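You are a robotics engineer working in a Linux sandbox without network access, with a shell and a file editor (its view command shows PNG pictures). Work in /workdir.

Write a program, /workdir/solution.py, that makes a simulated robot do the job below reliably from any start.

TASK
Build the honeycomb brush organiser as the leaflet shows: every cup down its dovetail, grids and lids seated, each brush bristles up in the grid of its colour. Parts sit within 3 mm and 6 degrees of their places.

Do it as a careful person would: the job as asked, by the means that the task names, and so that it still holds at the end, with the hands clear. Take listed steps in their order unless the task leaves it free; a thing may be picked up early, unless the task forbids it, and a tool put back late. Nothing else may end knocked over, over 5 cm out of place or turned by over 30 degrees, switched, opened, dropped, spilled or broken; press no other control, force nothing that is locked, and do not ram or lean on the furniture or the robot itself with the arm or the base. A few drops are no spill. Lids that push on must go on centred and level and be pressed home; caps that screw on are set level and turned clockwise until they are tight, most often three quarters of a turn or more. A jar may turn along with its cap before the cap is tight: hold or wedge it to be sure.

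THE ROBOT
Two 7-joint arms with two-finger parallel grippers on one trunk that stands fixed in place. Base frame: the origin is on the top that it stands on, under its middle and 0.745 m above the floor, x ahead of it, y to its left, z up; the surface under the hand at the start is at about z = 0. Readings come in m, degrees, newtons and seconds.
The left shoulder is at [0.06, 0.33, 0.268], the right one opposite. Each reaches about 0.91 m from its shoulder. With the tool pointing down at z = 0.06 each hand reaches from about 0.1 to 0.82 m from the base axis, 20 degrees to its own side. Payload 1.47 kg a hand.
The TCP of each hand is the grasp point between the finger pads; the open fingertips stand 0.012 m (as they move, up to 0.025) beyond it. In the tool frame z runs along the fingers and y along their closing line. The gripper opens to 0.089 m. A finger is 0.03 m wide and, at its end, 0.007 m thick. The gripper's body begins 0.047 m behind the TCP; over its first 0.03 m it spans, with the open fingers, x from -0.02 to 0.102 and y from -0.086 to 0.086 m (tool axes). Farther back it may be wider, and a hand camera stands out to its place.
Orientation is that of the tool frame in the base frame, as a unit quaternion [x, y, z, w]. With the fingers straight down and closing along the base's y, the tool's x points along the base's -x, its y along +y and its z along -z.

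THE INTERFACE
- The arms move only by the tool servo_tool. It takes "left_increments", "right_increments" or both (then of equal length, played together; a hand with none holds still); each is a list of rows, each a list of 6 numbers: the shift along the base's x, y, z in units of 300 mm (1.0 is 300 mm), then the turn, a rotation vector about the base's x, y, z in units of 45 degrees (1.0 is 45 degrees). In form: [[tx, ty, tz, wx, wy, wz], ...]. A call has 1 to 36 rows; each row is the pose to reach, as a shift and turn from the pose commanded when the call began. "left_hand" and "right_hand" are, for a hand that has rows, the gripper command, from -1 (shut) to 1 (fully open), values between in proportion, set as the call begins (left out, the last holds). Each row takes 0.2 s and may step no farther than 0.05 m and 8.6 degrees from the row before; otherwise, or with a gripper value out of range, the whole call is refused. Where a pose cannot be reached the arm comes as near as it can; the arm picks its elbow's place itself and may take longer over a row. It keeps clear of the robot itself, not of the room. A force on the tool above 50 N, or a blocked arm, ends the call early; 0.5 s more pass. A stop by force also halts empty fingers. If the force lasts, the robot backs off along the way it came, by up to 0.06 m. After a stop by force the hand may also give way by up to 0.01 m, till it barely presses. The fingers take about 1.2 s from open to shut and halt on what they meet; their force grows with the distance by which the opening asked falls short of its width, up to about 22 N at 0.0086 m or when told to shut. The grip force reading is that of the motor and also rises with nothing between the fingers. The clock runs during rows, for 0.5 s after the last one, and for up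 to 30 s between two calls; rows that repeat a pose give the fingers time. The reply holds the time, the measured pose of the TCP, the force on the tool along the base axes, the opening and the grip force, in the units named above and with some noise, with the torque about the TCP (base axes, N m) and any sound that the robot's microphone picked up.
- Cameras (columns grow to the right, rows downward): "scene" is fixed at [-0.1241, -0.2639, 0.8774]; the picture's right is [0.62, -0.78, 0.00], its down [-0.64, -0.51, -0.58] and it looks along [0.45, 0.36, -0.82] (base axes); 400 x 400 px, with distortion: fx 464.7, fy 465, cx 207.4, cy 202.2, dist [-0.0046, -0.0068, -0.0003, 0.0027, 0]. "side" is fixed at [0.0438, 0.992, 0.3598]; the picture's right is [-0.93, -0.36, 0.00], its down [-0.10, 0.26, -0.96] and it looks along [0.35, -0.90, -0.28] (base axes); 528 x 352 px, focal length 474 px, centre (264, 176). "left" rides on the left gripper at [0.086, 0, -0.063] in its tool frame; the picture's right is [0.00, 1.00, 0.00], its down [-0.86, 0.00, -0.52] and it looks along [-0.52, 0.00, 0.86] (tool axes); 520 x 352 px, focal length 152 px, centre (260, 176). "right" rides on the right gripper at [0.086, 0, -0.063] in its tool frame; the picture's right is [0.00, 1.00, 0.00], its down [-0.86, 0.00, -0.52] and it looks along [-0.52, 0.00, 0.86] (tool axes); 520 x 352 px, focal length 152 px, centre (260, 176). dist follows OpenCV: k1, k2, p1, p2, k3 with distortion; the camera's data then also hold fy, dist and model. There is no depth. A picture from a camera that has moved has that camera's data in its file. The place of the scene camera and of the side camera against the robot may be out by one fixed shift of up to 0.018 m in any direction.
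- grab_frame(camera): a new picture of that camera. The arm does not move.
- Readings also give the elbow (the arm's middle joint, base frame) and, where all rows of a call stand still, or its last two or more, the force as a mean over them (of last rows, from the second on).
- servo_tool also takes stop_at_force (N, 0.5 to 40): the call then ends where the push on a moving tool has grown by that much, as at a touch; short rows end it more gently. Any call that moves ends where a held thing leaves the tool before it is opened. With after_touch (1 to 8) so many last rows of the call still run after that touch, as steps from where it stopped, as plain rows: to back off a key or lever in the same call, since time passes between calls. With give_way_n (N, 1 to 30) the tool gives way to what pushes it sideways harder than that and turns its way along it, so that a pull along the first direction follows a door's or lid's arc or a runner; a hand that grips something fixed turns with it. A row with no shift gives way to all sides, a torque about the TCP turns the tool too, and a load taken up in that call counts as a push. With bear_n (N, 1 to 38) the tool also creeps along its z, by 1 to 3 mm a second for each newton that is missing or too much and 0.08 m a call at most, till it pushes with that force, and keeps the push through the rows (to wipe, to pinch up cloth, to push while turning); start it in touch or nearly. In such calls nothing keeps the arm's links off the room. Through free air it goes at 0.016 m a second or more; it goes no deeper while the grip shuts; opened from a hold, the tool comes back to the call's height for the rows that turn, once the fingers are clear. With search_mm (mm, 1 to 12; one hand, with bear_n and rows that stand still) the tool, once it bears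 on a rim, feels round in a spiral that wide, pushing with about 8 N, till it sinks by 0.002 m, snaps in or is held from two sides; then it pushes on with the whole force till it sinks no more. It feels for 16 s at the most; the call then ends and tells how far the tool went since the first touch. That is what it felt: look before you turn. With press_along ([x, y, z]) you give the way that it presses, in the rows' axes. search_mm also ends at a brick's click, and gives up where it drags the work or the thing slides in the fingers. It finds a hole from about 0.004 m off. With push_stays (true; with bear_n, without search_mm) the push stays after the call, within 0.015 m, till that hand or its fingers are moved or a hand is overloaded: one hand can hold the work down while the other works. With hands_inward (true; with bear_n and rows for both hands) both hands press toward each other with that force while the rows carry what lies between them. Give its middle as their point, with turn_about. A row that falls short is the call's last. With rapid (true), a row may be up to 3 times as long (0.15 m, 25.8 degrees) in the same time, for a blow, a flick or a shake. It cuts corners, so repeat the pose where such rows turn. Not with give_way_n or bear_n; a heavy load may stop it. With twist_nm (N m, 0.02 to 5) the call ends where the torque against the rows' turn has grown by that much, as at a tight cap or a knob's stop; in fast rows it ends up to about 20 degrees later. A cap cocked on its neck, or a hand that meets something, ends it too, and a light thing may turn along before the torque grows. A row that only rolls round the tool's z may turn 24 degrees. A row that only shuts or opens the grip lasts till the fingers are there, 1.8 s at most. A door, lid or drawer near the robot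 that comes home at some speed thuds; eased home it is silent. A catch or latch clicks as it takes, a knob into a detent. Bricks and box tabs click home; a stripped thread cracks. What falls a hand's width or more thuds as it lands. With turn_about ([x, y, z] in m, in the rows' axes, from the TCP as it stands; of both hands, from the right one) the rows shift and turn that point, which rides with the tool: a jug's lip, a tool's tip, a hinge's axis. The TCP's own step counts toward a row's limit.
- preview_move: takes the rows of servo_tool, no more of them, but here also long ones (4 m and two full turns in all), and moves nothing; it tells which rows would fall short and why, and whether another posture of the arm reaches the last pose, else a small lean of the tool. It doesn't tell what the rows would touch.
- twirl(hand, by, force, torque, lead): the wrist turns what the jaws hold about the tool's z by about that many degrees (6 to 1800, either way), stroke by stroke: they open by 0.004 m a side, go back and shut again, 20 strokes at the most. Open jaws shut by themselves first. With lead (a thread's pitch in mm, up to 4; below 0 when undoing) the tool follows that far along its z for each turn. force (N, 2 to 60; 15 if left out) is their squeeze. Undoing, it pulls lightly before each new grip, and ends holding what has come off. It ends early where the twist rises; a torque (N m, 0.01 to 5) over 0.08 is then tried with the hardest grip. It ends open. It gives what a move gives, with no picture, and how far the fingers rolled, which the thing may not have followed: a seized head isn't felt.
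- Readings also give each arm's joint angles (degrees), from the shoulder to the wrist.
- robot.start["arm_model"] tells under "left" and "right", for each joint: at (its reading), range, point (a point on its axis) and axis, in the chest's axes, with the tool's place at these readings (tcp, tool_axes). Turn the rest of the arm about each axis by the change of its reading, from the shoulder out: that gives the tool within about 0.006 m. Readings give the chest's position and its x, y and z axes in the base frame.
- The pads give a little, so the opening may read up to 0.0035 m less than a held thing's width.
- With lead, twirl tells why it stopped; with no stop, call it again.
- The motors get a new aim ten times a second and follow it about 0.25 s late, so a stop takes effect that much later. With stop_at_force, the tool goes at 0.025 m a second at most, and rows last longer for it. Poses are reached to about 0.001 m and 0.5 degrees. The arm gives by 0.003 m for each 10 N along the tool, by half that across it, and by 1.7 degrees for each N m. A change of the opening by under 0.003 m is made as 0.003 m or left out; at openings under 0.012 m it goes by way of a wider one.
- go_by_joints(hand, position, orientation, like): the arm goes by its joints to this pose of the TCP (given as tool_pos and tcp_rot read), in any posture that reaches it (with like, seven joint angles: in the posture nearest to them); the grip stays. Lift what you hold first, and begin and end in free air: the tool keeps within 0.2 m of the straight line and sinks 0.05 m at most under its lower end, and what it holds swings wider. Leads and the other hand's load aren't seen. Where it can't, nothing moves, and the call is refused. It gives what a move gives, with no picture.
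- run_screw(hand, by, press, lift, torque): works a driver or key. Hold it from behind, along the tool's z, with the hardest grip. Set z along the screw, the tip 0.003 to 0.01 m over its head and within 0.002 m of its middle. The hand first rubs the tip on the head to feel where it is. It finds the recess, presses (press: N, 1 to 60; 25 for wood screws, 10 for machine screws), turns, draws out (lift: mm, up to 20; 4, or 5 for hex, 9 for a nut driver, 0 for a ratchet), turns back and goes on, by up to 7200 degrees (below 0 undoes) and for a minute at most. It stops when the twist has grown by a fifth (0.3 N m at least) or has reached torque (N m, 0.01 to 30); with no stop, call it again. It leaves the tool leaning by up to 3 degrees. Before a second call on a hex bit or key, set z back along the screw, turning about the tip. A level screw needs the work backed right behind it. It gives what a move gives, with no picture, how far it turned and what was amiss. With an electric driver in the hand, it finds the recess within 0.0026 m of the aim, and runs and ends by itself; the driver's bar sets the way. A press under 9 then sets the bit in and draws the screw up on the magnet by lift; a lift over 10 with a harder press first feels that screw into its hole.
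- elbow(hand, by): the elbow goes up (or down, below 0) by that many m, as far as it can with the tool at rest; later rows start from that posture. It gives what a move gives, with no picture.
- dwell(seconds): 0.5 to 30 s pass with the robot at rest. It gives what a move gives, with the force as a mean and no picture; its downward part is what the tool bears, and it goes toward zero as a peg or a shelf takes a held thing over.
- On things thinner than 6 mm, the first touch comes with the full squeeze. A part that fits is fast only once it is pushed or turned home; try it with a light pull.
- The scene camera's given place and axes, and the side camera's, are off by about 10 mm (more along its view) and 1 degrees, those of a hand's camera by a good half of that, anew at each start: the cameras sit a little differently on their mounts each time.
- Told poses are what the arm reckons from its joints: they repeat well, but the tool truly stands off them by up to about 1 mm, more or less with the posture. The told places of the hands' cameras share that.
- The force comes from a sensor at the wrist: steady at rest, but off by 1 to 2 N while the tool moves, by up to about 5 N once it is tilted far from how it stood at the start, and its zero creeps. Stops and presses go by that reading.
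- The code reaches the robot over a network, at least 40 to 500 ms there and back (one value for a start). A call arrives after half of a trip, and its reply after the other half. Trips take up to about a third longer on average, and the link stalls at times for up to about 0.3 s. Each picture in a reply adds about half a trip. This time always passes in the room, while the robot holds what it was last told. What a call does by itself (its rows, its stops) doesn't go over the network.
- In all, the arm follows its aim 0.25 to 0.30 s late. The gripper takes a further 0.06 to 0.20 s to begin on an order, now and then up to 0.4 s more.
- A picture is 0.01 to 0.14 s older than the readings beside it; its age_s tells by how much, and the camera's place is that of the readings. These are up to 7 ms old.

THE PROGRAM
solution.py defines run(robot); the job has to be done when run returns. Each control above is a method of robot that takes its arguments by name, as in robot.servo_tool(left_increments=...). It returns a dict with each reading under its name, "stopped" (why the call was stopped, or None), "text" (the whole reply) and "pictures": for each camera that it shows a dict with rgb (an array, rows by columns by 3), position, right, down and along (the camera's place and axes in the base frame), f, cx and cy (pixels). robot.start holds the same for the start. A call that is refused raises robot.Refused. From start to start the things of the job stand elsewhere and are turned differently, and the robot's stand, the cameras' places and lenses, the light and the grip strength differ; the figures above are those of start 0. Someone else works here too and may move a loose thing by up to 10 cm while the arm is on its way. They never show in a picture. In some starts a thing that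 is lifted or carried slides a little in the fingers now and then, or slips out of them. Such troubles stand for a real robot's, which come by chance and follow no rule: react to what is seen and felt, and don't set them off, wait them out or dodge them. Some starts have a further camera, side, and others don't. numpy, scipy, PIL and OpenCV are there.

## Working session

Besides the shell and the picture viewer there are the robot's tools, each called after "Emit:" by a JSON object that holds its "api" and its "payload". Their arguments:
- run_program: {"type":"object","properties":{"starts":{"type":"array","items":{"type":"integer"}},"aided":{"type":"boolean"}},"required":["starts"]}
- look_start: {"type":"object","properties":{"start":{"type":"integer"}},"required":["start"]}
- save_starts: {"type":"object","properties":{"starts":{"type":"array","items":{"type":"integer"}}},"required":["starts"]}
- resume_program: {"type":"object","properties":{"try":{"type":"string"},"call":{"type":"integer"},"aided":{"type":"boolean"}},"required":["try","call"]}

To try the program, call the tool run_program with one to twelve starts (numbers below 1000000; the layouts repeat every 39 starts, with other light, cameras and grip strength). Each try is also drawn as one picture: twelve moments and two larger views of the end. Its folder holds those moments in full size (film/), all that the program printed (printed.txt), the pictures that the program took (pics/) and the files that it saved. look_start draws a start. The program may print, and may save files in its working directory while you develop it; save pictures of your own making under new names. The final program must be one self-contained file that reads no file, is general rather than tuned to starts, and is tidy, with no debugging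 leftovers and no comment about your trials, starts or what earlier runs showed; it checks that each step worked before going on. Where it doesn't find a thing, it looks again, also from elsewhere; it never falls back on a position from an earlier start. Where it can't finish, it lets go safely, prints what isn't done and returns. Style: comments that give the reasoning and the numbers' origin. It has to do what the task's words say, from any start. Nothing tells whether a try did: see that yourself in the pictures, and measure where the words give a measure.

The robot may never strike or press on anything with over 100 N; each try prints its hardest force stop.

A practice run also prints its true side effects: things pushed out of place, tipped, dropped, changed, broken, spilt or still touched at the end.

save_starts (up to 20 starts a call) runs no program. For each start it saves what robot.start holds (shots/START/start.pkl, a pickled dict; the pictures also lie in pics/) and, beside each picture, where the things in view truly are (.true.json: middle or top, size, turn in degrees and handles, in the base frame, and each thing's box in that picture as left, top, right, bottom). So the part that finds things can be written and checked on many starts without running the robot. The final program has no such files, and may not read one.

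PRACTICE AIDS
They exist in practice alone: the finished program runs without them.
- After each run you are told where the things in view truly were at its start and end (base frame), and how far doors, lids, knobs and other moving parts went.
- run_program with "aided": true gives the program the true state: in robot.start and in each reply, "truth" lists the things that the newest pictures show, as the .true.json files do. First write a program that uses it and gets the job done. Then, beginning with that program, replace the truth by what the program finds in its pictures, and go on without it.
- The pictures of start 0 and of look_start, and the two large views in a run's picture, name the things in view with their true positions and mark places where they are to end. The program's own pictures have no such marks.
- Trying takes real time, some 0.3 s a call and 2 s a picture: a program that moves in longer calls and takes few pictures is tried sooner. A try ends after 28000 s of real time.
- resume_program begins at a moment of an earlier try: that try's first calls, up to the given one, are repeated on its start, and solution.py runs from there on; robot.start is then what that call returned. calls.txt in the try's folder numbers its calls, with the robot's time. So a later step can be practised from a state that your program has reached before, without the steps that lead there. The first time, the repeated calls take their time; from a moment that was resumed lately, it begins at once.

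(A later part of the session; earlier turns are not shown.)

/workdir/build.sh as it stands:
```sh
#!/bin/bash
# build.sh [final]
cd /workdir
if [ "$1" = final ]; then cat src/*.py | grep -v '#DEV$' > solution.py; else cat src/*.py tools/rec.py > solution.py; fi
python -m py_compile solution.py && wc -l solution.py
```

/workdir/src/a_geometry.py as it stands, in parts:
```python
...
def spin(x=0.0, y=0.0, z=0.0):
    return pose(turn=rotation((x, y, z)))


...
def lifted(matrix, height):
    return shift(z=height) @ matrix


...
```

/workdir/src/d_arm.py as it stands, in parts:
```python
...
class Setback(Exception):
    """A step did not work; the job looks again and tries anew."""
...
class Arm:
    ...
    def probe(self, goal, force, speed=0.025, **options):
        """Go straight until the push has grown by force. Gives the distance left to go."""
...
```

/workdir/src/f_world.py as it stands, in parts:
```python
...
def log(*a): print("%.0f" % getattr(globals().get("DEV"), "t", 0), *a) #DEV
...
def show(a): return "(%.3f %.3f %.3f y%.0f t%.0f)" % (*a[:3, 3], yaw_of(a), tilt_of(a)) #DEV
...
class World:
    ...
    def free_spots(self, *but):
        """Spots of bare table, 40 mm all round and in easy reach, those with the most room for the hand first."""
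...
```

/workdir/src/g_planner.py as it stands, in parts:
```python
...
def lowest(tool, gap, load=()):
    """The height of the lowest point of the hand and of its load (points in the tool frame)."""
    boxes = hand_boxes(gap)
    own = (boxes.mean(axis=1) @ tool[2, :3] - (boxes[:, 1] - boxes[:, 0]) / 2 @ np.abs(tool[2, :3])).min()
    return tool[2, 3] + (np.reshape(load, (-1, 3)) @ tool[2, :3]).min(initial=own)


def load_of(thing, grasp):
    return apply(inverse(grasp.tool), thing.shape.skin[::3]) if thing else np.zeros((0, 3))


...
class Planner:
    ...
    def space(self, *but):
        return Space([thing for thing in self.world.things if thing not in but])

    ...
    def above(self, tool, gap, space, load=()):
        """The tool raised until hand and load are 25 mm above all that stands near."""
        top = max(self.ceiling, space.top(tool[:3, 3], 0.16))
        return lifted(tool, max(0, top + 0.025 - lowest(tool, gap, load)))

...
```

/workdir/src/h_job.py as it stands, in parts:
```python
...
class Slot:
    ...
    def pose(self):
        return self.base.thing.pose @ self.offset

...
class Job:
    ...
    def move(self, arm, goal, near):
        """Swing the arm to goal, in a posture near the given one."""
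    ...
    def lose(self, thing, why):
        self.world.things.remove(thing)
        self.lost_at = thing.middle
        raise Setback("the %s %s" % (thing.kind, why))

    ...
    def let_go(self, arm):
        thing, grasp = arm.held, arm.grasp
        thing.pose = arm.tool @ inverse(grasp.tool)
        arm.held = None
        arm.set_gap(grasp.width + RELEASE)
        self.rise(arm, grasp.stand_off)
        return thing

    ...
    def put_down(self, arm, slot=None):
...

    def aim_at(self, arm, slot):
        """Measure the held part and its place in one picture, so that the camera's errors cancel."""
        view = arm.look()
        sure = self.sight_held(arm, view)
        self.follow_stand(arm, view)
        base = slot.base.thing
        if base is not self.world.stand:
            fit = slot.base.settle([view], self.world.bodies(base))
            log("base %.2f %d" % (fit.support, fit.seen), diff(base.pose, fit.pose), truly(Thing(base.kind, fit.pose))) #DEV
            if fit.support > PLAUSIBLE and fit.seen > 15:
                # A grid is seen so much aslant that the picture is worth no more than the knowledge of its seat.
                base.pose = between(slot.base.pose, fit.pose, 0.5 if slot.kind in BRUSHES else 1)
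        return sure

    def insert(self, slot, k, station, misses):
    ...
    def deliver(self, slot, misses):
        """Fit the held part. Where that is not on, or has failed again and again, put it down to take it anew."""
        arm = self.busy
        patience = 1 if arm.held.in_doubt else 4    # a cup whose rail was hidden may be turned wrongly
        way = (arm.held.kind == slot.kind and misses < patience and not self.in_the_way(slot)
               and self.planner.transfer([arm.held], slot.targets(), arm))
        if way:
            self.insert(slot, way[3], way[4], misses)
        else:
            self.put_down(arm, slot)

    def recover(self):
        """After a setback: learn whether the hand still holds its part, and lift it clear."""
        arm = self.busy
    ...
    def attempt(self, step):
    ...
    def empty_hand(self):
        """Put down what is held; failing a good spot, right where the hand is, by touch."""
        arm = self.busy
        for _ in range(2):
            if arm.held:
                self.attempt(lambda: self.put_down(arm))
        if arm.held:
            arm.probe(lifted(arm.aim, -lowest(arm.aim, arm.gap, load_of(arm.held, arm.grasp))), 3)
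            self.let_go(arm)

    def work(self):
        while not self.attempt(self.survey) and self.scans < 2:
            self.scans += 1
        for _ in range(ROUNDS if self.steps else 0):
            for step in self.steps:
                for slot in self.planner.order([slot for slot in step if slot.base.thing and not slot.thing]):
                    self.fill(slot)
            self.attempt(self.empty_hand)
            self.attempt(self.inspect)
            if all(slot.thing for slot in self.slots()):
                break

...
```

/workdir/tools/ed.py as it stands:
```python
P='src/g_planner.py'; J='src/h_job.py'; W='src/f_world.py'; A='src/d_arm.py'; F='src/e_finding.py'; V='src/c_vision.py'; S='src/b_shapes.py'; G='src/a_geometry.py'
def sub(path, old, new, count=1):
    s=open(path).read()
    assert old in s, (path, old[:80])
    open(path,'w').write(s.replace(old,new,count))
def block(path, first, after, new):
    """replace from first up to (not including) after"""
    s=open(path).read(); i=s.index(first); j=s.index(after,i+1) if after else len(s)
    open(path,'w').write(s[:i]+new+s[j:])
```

View /workdir/runs/032_start76313/film.png

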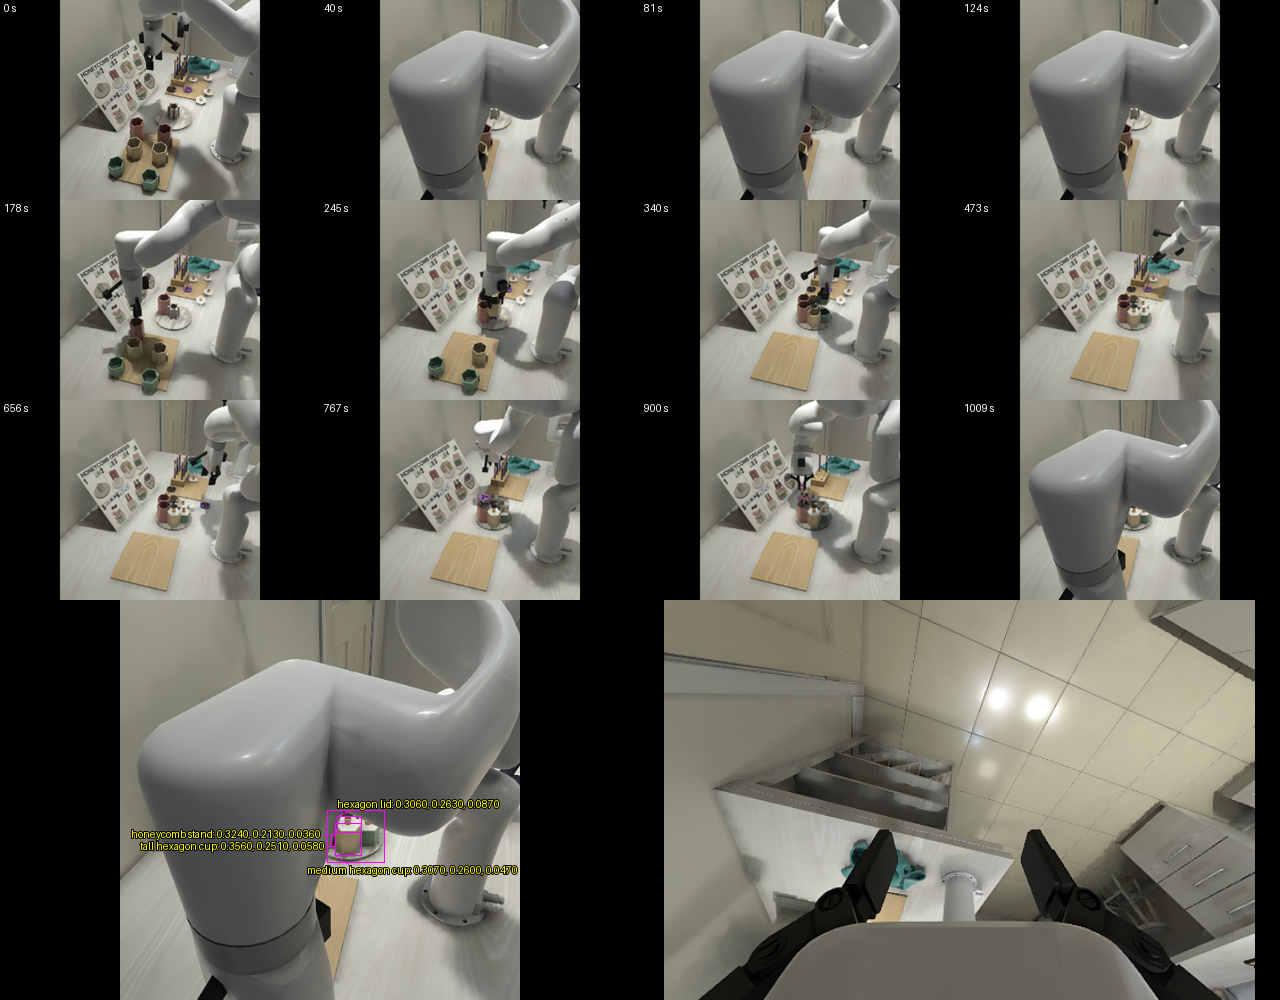

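```bash
cd /workdir; d=runs/032_start76313; ls $d/pics | grep png | awk -F_ '$1>=285 && $1<=420' | tr '\n' ' '; echo; cat $d/pics/$(ls $d/pics | grep json | awk -F_ '$1>=299' | head -1); sed -n '/^def resting_places/,/^# ---/p' src/h_job.py; sed -n '/def transfer/,/def shove/p' src/g_planner.py; sed -n '/^def fit_held(/,/^def fit_held_brush/p' src/e_finding.py
```

```text
288_left.png 291_left.png 301_left.png 304_left.png 307_left.png 314_left.png 317_left.png 328_left.png 332_left.png 335_left.png 340_left.png 380_left.png 382_left.png 384_left.png 386_left.png 389_left.png 391_left.png 393_left.png 396_left.png 399_left.png 402_left.png 404_left.png 406_left.png 408_left.png 413_left.png 416_left.png 
{"position": [0.3781, 0.2082, 0.2166], "right": [-0.6242, -0.7813, 0.0037], "down": [-0.6594, 0.5293, 0.534], "along": [-0.419, 0.3309, -0.8455], "f": 152.4, "cx": 260.0, "cy": 176.0, "age_s": 0.039}def resting_places(thing, spots):
    """Poses, with their costs, in which a part can be put down to be taken anew: upright if the hand
    can manage it, else as near to that as will do, and not turned as it was the last times."""
    if thing.kind in CUPS:      # on its side, it lies on a flat other than the rail's
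        ways = [(0, 0, 0)] + [(90, roll, 4) for roll in (60, 120, 180, 240, 300) if tilt_of(thing.pose) > 45]
    elif thing.kind in COVERS:  # from 60 degrees it drops back onto its plug; at 72 it stands on edge, at 141 on its knob
        ways = [(0, 0, 0)] + [(tilt, roll, tilt / 15) for tilt in (25, 45, 60, 72, 141) for roll in range(0, 360, 30)
                              if tilt < tilt_of(thing.pose) + 5]
    else:
        ways = [(90, roll, 0) for roll in range(0, 360, 15)]
    places = []
    for (rank, spot), (tilt, roll, cost), yaw in itertools.product(enumerate(spots), ways, range(0, 360, 45)):
        place = pose(spot, rotation((0, 0, yaw)) @ rotation((0, tilt, 0)) @ rotation((0, 0, roll))) @ shift(*-thing.shape.middle)
        cost += 0.3 * rank + 2 * sum(gap_between(place, earlier)[1] < 25 for earlier in thing.rested)
        places.append((lifted(place, -apply(place, thing.shape.skin)[:, 2].min()), cost))
    return places


# ----------------------------------------------------------------------------
    def transfer(self, things, targets, busy, firm=True, next_holds=None):
        """The best way to bring one of the things to one of the targets, as (thing, grasp, station to take
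        it, target's index, station to leave it); or None. busy is the arm that is not at rest.

        targets are (pose, cost). If the arm holds the thing already, only the second half is planned.
        The robot does not turn a loaded wrist over, so both stations have it the same way round.
        With next_holds, only targets count at which the thing can be taken again in one of these.
        """
        options = []
        for thing in things:
            held = busy.held is thing
            for grasp, arm in itertools.product([busy.grasp] if held else GRASPS[thing.kind], [busy] if held else self.arms):
                start = thing.pose @ grasp.tool
                usable = (held or lean_of(start) < STEEPEST) and (grasp.firm or not firm)
                for k, (target, cost) in enumerate(targets if usable else ()):
                    end = target @ grasp.tool
                    if lean_of(end) < STEEPEST:
                        # The wrist's roll and the distance stand in for the time that the way takes.
                        rolls = [wrap(bearing(tool[:3, 0]) - bearing(tool[:3, 3] - arm.shoulder)) for tool in (start, end)]
                        cost += (grasp.cost + (lean_of(start) + lean_of(end)) / 120 + 0.7 * (arm is not busy)
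                                 + abs(rolls[0] - rolls[1]) / 600 + max(np.abs(rolls)) / 900
                                 + max(0.5, np.linalg.norm(start[:2, 3] - arm.shoulder[:2])))
                        options += [(cost + 2.4 * over, arm, thing, grasp, k, over)
                                    for over in ([arm.turned_over] if held else (False, True))]
        station, found = self.stations(), []

        def leads_on(thing, place):
            return any(station(arm, thing, place, grasp, grasp.opening, over) for arm, grasp, over in next_holds)

        for cost, arm, thing, grasp, k, over in sorted(options, key=lambda option: option[0]):
            # Stations only add to the cost, so those that come later can gain little.
            if found and cost > min(found, key=lambda way: way[0])[0] - 0.15 - 0.02 * len(found):
                break
            start = busy.held is thing or station(arm, thing, thing.pose, grasp, grasp.opening, over)
            end = start and station(arm, thing, targets[k][0], grasp, grasp.width + RELEASE, over)
            if end and (not next_holds or leads_on(thing, targets[k][0])):
                start = end if busy.held is thing else start
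                found.append((cost + start.cost + end.cost, thing, grasp, start, k, end))
        return min(found, key=lambda way: way[0])[1:] if found else None

    def shove(self, thing):
def fit_held(shape, view, tool, roll):
    """Fit a cup or cover that was taken with the tool at this pose in its frame. Tells also whether it has slid.

    A knob lets its cover turn by roll degrees or so.
    """
    expected, pads = view.tool @ inverse(tool), tool @ shift(z=0.015)

    def best_of(starts):
        fits = [refine(shape, start, [view], (), (2, 0.7, 2, 0.7, 5, roll), WIDE + NARROW, pads) for start in starts]
        return max(fits, key=lambda fit: fit.support * min(fit.seen, 30), default=Fit(expected, 0, 0))

    fit = refine(shape, expected, [view], (), (1.7, 0.7, 0.7, 0.7, 1.5, roll), WIDE, pads)
    slid = best_of(lifted(expected @ pads @ nudge((along, 0, 0, 0, pivot, 0)) @ inverse(pads), -drop)     # by its weight
                   for along, drop, pivot in itertools.product((-5, 0, 5), (0, 0.005, 0.01, 0.015), (-12, 0, 12)))
    log("  free", "%.2f > %.2f %d" % (fit.support, slid.support, slid.seen), diff(inverse(view.tool) @ expected @ pads, inverse(view.tool) @ slid.pose @ pads)) #DEV
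    if max(fit.support, slid.support) < FOUND - 0.1:
        knocked = best_of(knocked_poses(shape, view, expected, pads))
        log("  wide", "%.2f %d" % (knocked.support, knocked.seen), diff(inverse(view.tool) @ expected @ pads, inverse(view.tool) @ knocked.pose @ pads)) #DEV
        slid = knocked if knocked.support > FOUND and knocked.seen > 30 else slid   # among so many, only a good fit counts
    return (slid, True) if slid.support > max(fit.support + 0.1, PLAUSIBLE) else (fit, False)


def tones_along(view, place, heights, aside=0.0):
    """The picture's tones at these heights of a rod, or that far beside it."""
    across = unit(np.cross(place[:3, 2], view.camera[:3, 3] - place[:3, 3]))
    return view.tones_at(apply(place, np.outer(heights, UP)) + aside * across)


def ferrule_shift(view, place):
    """By how much a held brush's ferrule begins higher than its pose says: where the colour turns warm."""
    heights = FERRULE[0] + np.arange(-0.035, 0.015, 0.00025)
    red, _, blue = sum(tones_along(view, place, heights, aside) for aside in (-0.0025, 0, 0.0025)).T
    seen = heights[20 + np.convolve((red - blue) / (red + blue), np.repeat([1, -1], 20), "valid").argmax()]
    eye = apply(inverse(place), view.camera[:3, 3])
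    return seen + (eye[2] - seen) * HANDLE / np.hypot(*eye[:2]) - FERRULE[0]    # that edge is on the rod's near side


def tip_shift(view, place):
    """The same for the handle's end; or None if it does not stand out from all that is round it."""
    heights = np.arange(0.08, -0.05, -0.00025)
    tones = [tones_along(view, place, heights, aside) for aside in (0, -0.0065, 0.0065)]
    core, left, right = np.linalg.norm(tones - np.median(tones[0][heights > 0.05], axis=0), axis=2)
    # Against the handle's own tone, its shading stays under 30, a grid of its colour under 65, the table near 120.
    first = np.argmax((core > 32) & (heights < 0.05))
    contrast = core[first:first + 20].max()
    if not first or contrast < 65:
        return None
    end = first - 8 + np.argmax(core[first - 8:] > contrast / 2)
    if min(np.median(side[end - 32:end]) for side in (left, right)) < 65:
        return None
    return heights[end] + 0.0005    # a rounded end, seen aslant, looks half a millimetre longer


def fit_held_brush(shape, view, tool):
```

```bash
cd /workdir; d=runs/032_start76313; ./py - <<'EOF'
from PIL import Image, ImageDraw
d='/workdir/runs/032_start76313/pics/'
N=[328,332,335,340,380,382]
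W=Image.new('RGB',(3*520,2*352))
for i,n in enumerate(N):
    im=Image.open(d+'%d_left.png'%n).convert('RGB')
    if n in (340,335): im=im.crop((130,90,390,266)).resize((520,352),Image.LANCZOS)
    ImageDraw.Draw(im).text((4,4),str(n),fill='yellow'); W.paste(im,(i%3*520,i//3*352))
W.save('/tmp/m.png')
EOF
cat $d/pics/340_left.json; sed -n '/^class Station/,/^class Planner/p' src/g_planner.py; sed -n '/def reach/,/def transfer/p' src/g_planner.py; sed -n '/^def knocked_poses/,/^def fit_held(/p' src/e_finding.py
```

```text
{"position": [0.2567, 0.1381, 0.2413], "right": [0.7068, -0.7074, -0.0021], "down": [-0.6396, -0.6403, 0.4254], "along": [-0.3023, -0.2993, -0.9051], "f": 152.4, "cx": 260.0, "cy": 176.0, "age_s": 0.028}class Station:
    """An arm at a place of work: the tool's pose and the joints there."""

    def __init__(self, arm, tool, joints, cost):
        self.arm, self.tool, self.joints, self.cost = arm, tool, joints, cost

    def check(self, tool):
        """A pose worked out from newer pictures has to be near the one for which there is known to be room."""
        distance, angle = gap_between(tool, self.tool)
        if distance > 0.008 or angle > 8:
            raise Setback("the part or its place has shifted")


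class Planner:
    def reach(self, arm, poses, gap, space, over=False):
        """A station at the first of the poses, from which the arm reaches the others too."""
        for joints in arm.postures(poses[0], over):
            if any(bad.arm is arm and np.abs(bad.joints - joints).max() < 8 for bad in self.refused):
                continue
            chain = (arm.solve(goal, joints) for goal in poses)
            if all(arm.allows(link) and link[3] > 42 and self.body_slack(arm, link, gap, space) > 0 for link in chain):
                return Station(arm, poses[0], joints, abs(joints[2]) / 80 + max(0, joints[3] - 165) / 15)
        return None

    def station(self, arm, thing, place, grasp, gap, space, over=False):
        """How an arm can take a thing at place, or let go of it there, with its jaws at gap; or None."""
        tool = place @ grasp.tool
        backed = tool @ shift(z=-grasp.stand_off)
        # A grip is never quite as planned, so less is asked once the part is held.
        floor = np.clip(apply(place, thing.shape.skin)[:, 2].min(), 0, BOARD_TOP)
        if lowest(tool, grasp.width) < floor - 0.002 * bool(arm.held) or self.is_barred(tool, gap, floor):
            return None
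        room = 0.007
        for step in [tool, between(tool, backed, 0.5), backed, lifted(tool, 0.02), lifted(tool, 0.05), lifted(backed, 0.04)]:
            room = space.round_hand(step, gap, room)
            if room < (0.0004 if arm.held else 0.0012):
                return None
        highest = self.above(tool, gap, space, load_of(thing, grasp))
        found = self.reach(arm, [tool, backed, highest, self.above(lifted(backed, 0.04), gap, space)], gap, space, over)
        if found:
            found.cost += (0.007 - room) / 0.006
        return found

    def stations(self):
        """The same as a function that remembers its answers: many grasps of a symmetric part come to one."""
        spaces, known = {}, {}

        def station(arm, thing, place, grasp, gap, over):
            tool = place @ grasp.tool
            key = arm, over, round(gap, 4), np.round(tool + 0.0, 4).tobytes()
            if key not in known and lean_of(tool) < STEEPEST:
                spaces[thing] = spaces.get(thing) or self.space(thing)
                known[key] = self.station(arm, thing, place, grasp, gap, spaces[thing], over)
            return known.get(key)
        return station

    def holds(self, thing, targets, firm):
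        """The ways (arm, grasp, wrist turned over) to leave a part at one of the targets."""
        station = self.stations()
        return [(arm, grasp, over) for arm, grasp, over in itertools.product(self.arms, GRASPS[thing.kind], (False, True))
                if (grasp.firm or not firm) and any(
                    station(arm, thing, place, grasp, grasp.width + RELEASE, over) for place, _ in targets)]

    def transfer(self, things, targets, busy, firm=True, next_holds=None):
def knocked_poses(shape, view, expected, pads):
    """Rough poses of a held part that a knock has pushed up the fingers or turned right round between them."""
    anchor, grip = pads[:3, 3], expected @ pads
    places = apply(grip, lattice((-0.02, 0, -0.035), (0.02, 0, 0.02), 0.0015))
    turns = [(grip @ spin(y=pivot) @ inverse(pads))[:3, :3] for pivot in range(-110, 111, 4)]

    def marks_for(view, turn):
        eye = turn.T @ (view.camera[:3, 3] - grip[:3, 3]) + anchor
        marks = shape.edges(eye)
        return marks[~shape.hides(eye, marks[:, :3])] - (*anchor, 0, 0, 0, 0)

    scores, best = search(marks_for, turns, places, [view], 1.0)
    return [pose(places[k], turns[best[k]]) @ shift(*-anchor) for k in peaks(scores, places, 0.004, 12)]


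def fit_held(shape, view, tool, roll):
```

View /tmp/m.png

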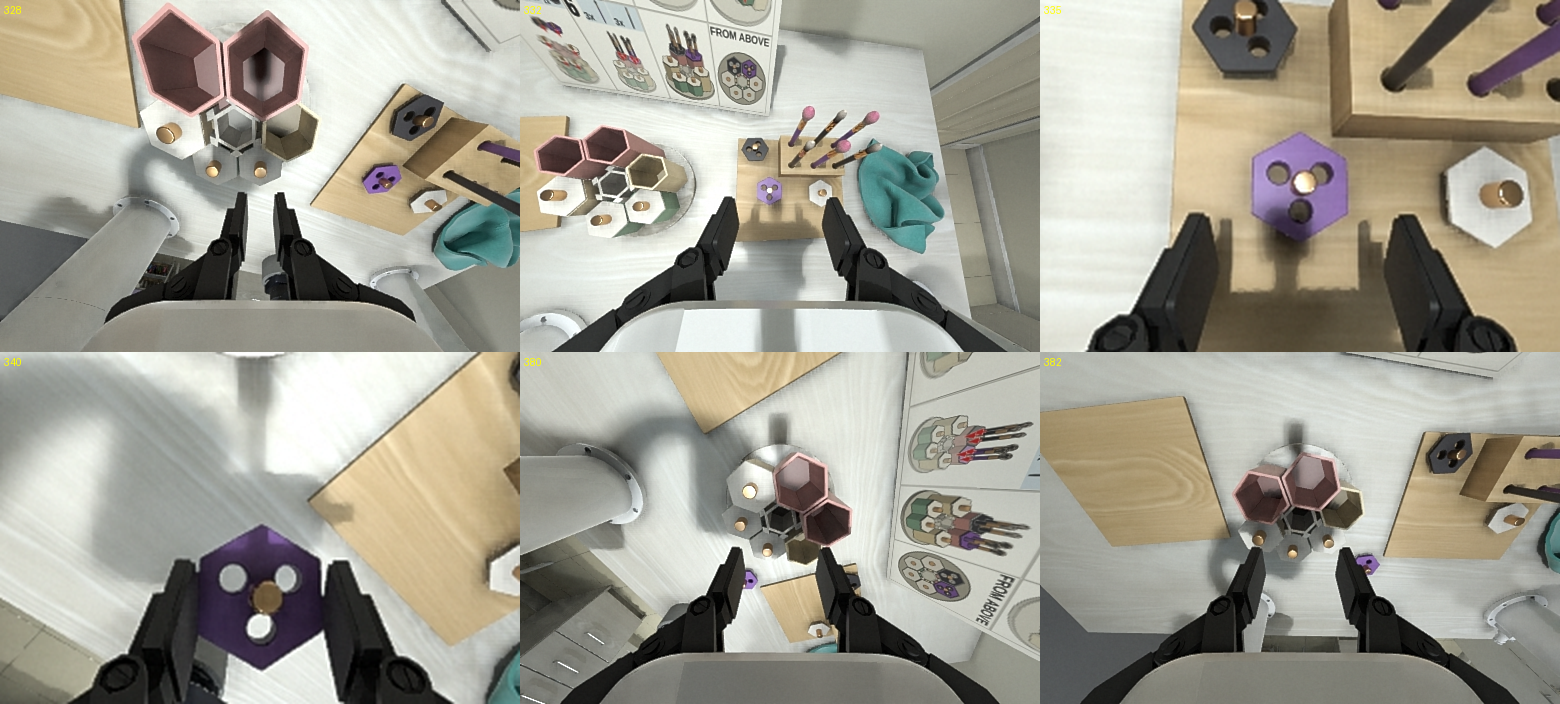

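```bash
cd /workdir; cp solution.py tools/final_032.py; sed -n '/^def lowest/,/^def /p;/^def load_of/,/^def /p' src/*.py | head -40; sed -n '/def above/,/def body_slack/p' src/g_planner.py | head -30; sed -n '/    def move/,/    def rise/p' src/h_job.py; sed -n '/def fetch/,/def deliver/p' src/h_job.py | head -32; sed -n '/def order/,$p' src/g_planner.py
```

```text
def lowest(tool, gap, load=()):
    """The height of the lowest point of the hand and of its load (points in the tool frame)."""
    boxes = hand_boxes(gap)
    own = (boxes.mean(axis=1) @ tool[2, :3] - (boxes[:, 1] - boxes[:, 0]) / 2 @ np.abs(tool[2, :3])).min()
    return tool[2, 3] + (np.reshape(load, (-1, 3)) @ tool[2, :3]).min(initial=own)


def load_of(thing, grasp):
def load_of(thing, grasp):
    return apply(inverse(grasp.tool), thing.shape.skin[::3]) if thing else np.zeros((0, 3))


def lean_of(tool):
    def above(self, tool, gap, space, load=()):
        """The tool raised until hand and load are 25 mm above all that stands near."""
        top = max(self.ceiling, space.top(tool[:3, 3], 0.16))
        return lifted(tool, max(0, top + 0.025 - lowest(tool, gap, load)))

    def is_barred(self, tool, gap, floor):
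        """Whether the fingers have met something there before, or would meet a board beside a part that rests on floor."""
        if any(distance < 0.006 and angle < 10 for distance, angle in (gap_between(tool, other) for other in self.blocked)):
            return True
        return (floor < BOARD_TOP / 2 and lowest(tool, gap) < BOARD_TOP
                and box_distance(apply(inverse(tool), self.world.boards), hand_boxes(gap)[:4]) < 0.002)

    def reach(self, arm, poses, gap, space, over=False):
        """A station at the first of the poses, from which the arm reaches the others too."""
        for joints in arm.postures(poses[0], over):
            if any(bad.arm is arm and np.abs(bad.joints - joints).max() < 8 for bad in self.refused):
                continue
            chain = (arm.solve(goal, joints) for goal in poses)
            if all(arm.allows(link) and link[3] > 42 and self.body_slack(arm, link, gap, space) > 0 for link in chain):
                return Station(arm, poses[0], joints, abs(joints[2]) / 80 + max(0, joints[3] - 165) / 15)
        return None

    def station(self, arm, thing, place, grasp, gap, space, over=False):
        """How an arm can take a thing at place, or let go of it there, with its jaws at gap; or None."""
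        tool = place @ grasp.tool
        backed = tool @ shift(z=-grasp.stand_off)
        # A grip is never quite as planned, so less is asked once the part is held.
        floor = np.clip(apply(place, thing.shape.skin)[:, 2].min(), 0, BOARD_TOP)
        if lowest(tool, grasp.width) < floor - 0.002 * bool(arm.held) or self.is_barred(tool, gap, floor):
            return None
    def move(self, arm, goal, near):
        """Swing the arm to goal, in a posture near the given one."""
        self.use(arm)
        joints = arm.solve(goal, near)
        stops = arm.allows(joints) and self.planner.route(arm, goal, joints)
        log("travel", arm.name, show(goal), np.round(joints).astype(int).tolist() if stops else None, stops and len(stops)) #DEV
        if not stops:
            raise Unreachable("the %s arm has no clear way to its goal" % arm.name)
        for stop in stops:
            before = arm.tool, arm.joints
            try:
                arm.swing(goal if stop is stops[-1] else arm.forward(stop)[0], stop)
            except Blocked:     # go back the way it came, and keep away from there
                self.planner.bumps.append(arm.links(arm.joints)[2][-1])
                arm.swing(*before)
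                raise

    def travel(self, station, goal=None):
        """Go to a station, or to a goal above it; one that proves out of reach is not planned for again."""
        try:
            self.move(station.arm, station.tool if goal is None else goal, station.joints)
        except Unreachable:
            self.planner.refused.append(station)
            raise

    def rise(self, arm, stand_off=0.0):
    def fetch(self, slot):
        """Take a part for the slot; failing that, one that has to be put elsewhere first."""
        if self.lost_at is not None:
            point, self.lost_at = self.lost_at, None
            self.search_near(point)
        for thing in self.in_the_way(slot):     # one that slipped, or was doubted, may be in its place after all
            if thing.kind == slot.kind and self.is_seated(thing, slot, self.look_over(self.arms[0], thing.middle)):
                return slot.seat(thing)
        if not self.world.loose(slot.kind):
            self.search_table([slot.kind])
        parts, blockers = self.world.loose(slot.kind), self.in_the_way(slot)
        if not parts:
            raise Setback("no %s is in sight" % slot.kind)
        for cup in parts if slot.kind in CUPS else ():
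            self.study(cup)
        way = self.planner.transfer([part for part in parts if set(blockers) <= {part}], slot.targets(), self.busy)
        for thing in blockers + parts:
            way = way or self.way_to_rest(thing, slot)
        for thing in [] if way else blockers + parts:
            push = (lies(thing.pose) or thing.kind not in BRUSHES) and self.planner.shove(thing)
            if push:
                log("SHOVE", thing.kind, show(thing.pose), show(push[0].tool), push[1]) #DEV
                self.shove(thing, *push)
        for thing in self.world.loose(*CUPS, *COVERS):      # a neighbour may be what leaves no room
            if thing not in parts and min(np.linalg.norm(thing.middle - part.middle) for part in parts) < 0.1:
                way = way or self.way_to_rest(thing, slot)
        if not way:
            self.search_near(parts[0].middle)
            raise Setback("no grasp fits a %s" % slot.kind)
        thing, grasp, station = way[:3]
        end = way[4] #DEV
        log("PICK", thing.kind, show(thing.pose), station.arm.name, "grasp", show(grasp.tool @ spin(x=180)), "cost %.1f %.1f %.1f" % (grasp.cost, station.cost, end.cost), "F" * int(station.joints[5] < 0), "to", show(end.tool @ inverse(grasp.tool))) #DEV
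    def order(self, slots):
        """Put in order slots that may be filled in any: last the easiest to reach with all others filled."""
        filled, order = {slot: Thing(slot.kind, slot.pose) for slot in slots}, []

        def effort(slot):
            thing, best = filled[slot], np.inf
            space = Space(self.world.built() + self.world.of_kind("leaflet") + [t for t in filled.values() if t is not thing])
            targets = slot.targets()[:1 + (slot.kind in CUPS)]
            for over, (place, cost), arm, grasp in itertools.product((False, True), targets, self.arms, GRASPS[slot.kind]):
                cost += grasp.cost + 0.7 * (arm.name == "right") + 1.2 * over
                if cost < best - 0.3 and grasp.firm and lean_of(place @ grasp.tool) < 50:
                    station = self.station(arm, thing, place, grasp, grasp.width + RELEASE, space, over)
                    best = min(best, cost + station.cost if station else np.inf)
            return best

        while len(filled) > 1:
            # The brushes' colours take turns: in their rack, those of one colour box in one of the other.
            kinds = [slot.kind for slot in filled]
            due = [slot for slot in filled if slot.kind not in BRUSHES or 2 * kinds.count(slot.kind) >= len(kinds)]
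            order.insert(0, min(due, key=effort))
            del filled[order[0]]
        return [*filled, *order]
```

```bash
cd /workdir; ./py - <<'EOF'
from ed import *
sub(J, '''        if not way:
            raise Setback("there is no spot to put the %s down" % thing.kind)
''', '''        if not way:
            return self.let_down(arm)
''')
sub(J, '''    def aim_at(self, arm, slot):
''', '''    def let_down(self, arm):
        """Where the grip allows no planned rest: lower the hand as it is onto a free spot, by touch, and let go."""
        thing, load = arm.held, load_of(arm.held, arm.grasp)
        log("LET DOWN", thing.kind, show(arm.grasp.tool @ spin(x=180))) #DEV
        for spot in self.world.free_spots(thing):
            goal = self.planner.above(pose(spot, arm.aim[:3, :3]), arm.gap, self.planner.space(thing), load)
            with contextlib.suppress(Unreachable):
                self.move(arm, goal, arm.joints)
                break
        arm.probe(lifted(arm.aim, -lowest(arm.aim, arm.gap, load)), 3)
        self.let_go(arm)
        self.lose(thing, "had to be put down unmeasured")

    def aim_at(self, arm, slot):
''')
sub(J, '''            self.insert(slot, way[3], way[4], misses)
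        else:
            self.put_down(arm, slot)
''', '''            self.insert(slot, way[3], way[4], misses)
        elif misses < patience + 2:
            self.put_down(arm, slot)
        else:
            self.let_down(arm)
''')
sub(J, '''        """Put down what is held; failing a good spot, right where the hand is, by touch."""
        arm = self.busy
        for _ in range(2):
            if arm.held:
                self.attempt(lambda: self.put_down(arm))
        if arm.held:
            arm.probe(lifted(arm.aim, -lowest(arm.aim, arm.gap, load_of(arm.held, arm.grasp))), 3)
            self.let_go(arm)
''', '''        for step in (self.put_down, self.put_down, self.let_down, self.let_down):
            if self.busy.held:
                self.attempt(lambda: step(self.busy))
''')
sub(J, '''            self.attempt(self.empty_hand)
            self.attempt(self.inspect)
''', '''            self.empty_hand()
            self.attempt(self.inspect)
''')
sub(J, '''        self.attempt(self.empty_hand)
        self.attempt(lambda: self.travel''', '''        self.empty_hand()
        self.attempt(lambda: self.travel''')
EOF
sed -n '/^def cover_grasps/,/^def brush_grasps/p' src/*.py; sed -n '/    def route/,/    def order/p' src/g_planner.py; ./build.sh
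```

```text
def cover_grasps(kind):
    """By the knob, the pads 2 mm above the plate; one that lies on its back, by the plate's edges."""
    for side in range(0, 360, 30):
        width = 2 * KNOB_RADIUS[kind]
        for pitch in (0, 15, -15):
            height = LID_TOP + 0.002 + 0.015 * abs(heading(pitch)[1])
            yield Grasp(fingertips_at(UP * height, side, pitch, width), width, 0.008, 0.03, abs(pitch) / 30)
        width = 2 * FLAT / (np.cos(np.pi / 6) if side % 60 == 0 else 1)
        for pitch in (75, -75, 90, -90, 105, -105, 120, -120, 135, -135):
            yield Grasp(fingertips_at(UP * 0.008, side, pitch, width, beyond=0.006), width, 0.008, 0.045, 2)


def brush_grasps(kind):
    def route(self, arm, goal, joints):
        """Postures on the way to goal, such that even swings from one to the next keep clear; or None."""
        space, load = self.space(arm.held), load_of(arm.held, arm.grasp)

        def slack(posture):
            """What is to spare: for the hand, for its load, for the load beside the arm's own foot, and so on."""
            tool, upper, _ = arm.links(posture)
            carried = apply(tool, load)
            return np.array([space.round_hand(tool, arm.gap, 0.02) - 0.02, space.round_points(carried, 0.02) - 0.02,
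                             spatial.distance.cdist(carried, np.vstack([upper, MAST])).min(initial=1) - 0.03 - LINK_RADIUS,
                             lowest(tool, arm.gap, load) - self.ceiling - 0.01, self.body_slack(arm, posture, arm.gap, space)])

        def is_clear(a, b):
            count = int(np.abs((b - a) * (1, 1, 1, 1, 0.6, 0.6, 0.3)).max() / 3) + 2    # steps of about 25 mm
            return all(all(slack(a + (b - a) * ((k * 0.618) % 1)) > needed) for k in range(1, count + 1))

        def legs(a, b):
            """The robot makes a swing as asked only if the tool neither strays far nor sinks on it, nor
            tips a load. It does not find a posture again in which the wrist is straight."""
            tools = np.array([arm.forward(posture)[0] for posture in np.linspace(a, b, 9)])
            places, leans = tools[:, :3, 3], [lean_of(tool) for tool in tools]
            strays = np.linalg.norm(places - np.linspace(places[0], places[-1], 9), axis=1).max()
            tips = arm.held and max(leans) > max(leans[0], leans[-1]) + 5
            if strays < 0.15 and places[:, 2].min() > places[[0, -1], 2].min() - 0.035 and not tips:
                return [b]
            middle = max((a + (b - a) * share for share in (0.5, 0.4, 0.6, 0.3, 0.7)), key=lambda stop: min(abs(stop[5]), 9))
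            return legs(a, middle) + legs(middle, b)

        # The way may be as tight as its ends are, so long as the goal itself touches nothing.
        if np.any(slack(joints) < (-0.018, -0.018, -0.018, -np.inf, -0.008)):
            return None
        needed = np.min([np.zeros(5), slack(arm.joints), slack(joints)], axis=0) - 0.004
        if is_clear(arm.joints, joints):
            return legs(arm.joints, joints)
        stops = [stop for stop in detours(arm, goal, joints)
                 if arm.allows(stop) and abs(stop[5]) > 9 and all(slack(stop) > needed)]
        stops = np.array([arm.joints, joints, *stops])
        # Take the shortest chain of stops, and strike out its first swing that is not clear, until all are.
        lengths = spatial.distance.cdist(stops, stops, "chebyshev") + spatial.distance.cdist(stops, stops) / 2 + 30
        cleared = {}
        while len(cleared) < 600:
            toward = csgraph.dijkstra(lengths, indices=1, return_predecessors=True)[1]
            if toward[0] < 0:
                break
            way, here = [], 0
            while here != 1:
                swing = here, toward[here]
                if swing not in cleared:
                    cleared[swing] = is_clear(*stops[list(swing)])
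                if not cleared[swing]:
                    lengths[swing] = lengths[swing[::-1]] = 0
                    break
                way, here = way + legs(*stops[list(swing)]), swing[1]
            else:
                return way
        return None

    def order(self, slots):
2655 solution.py
```

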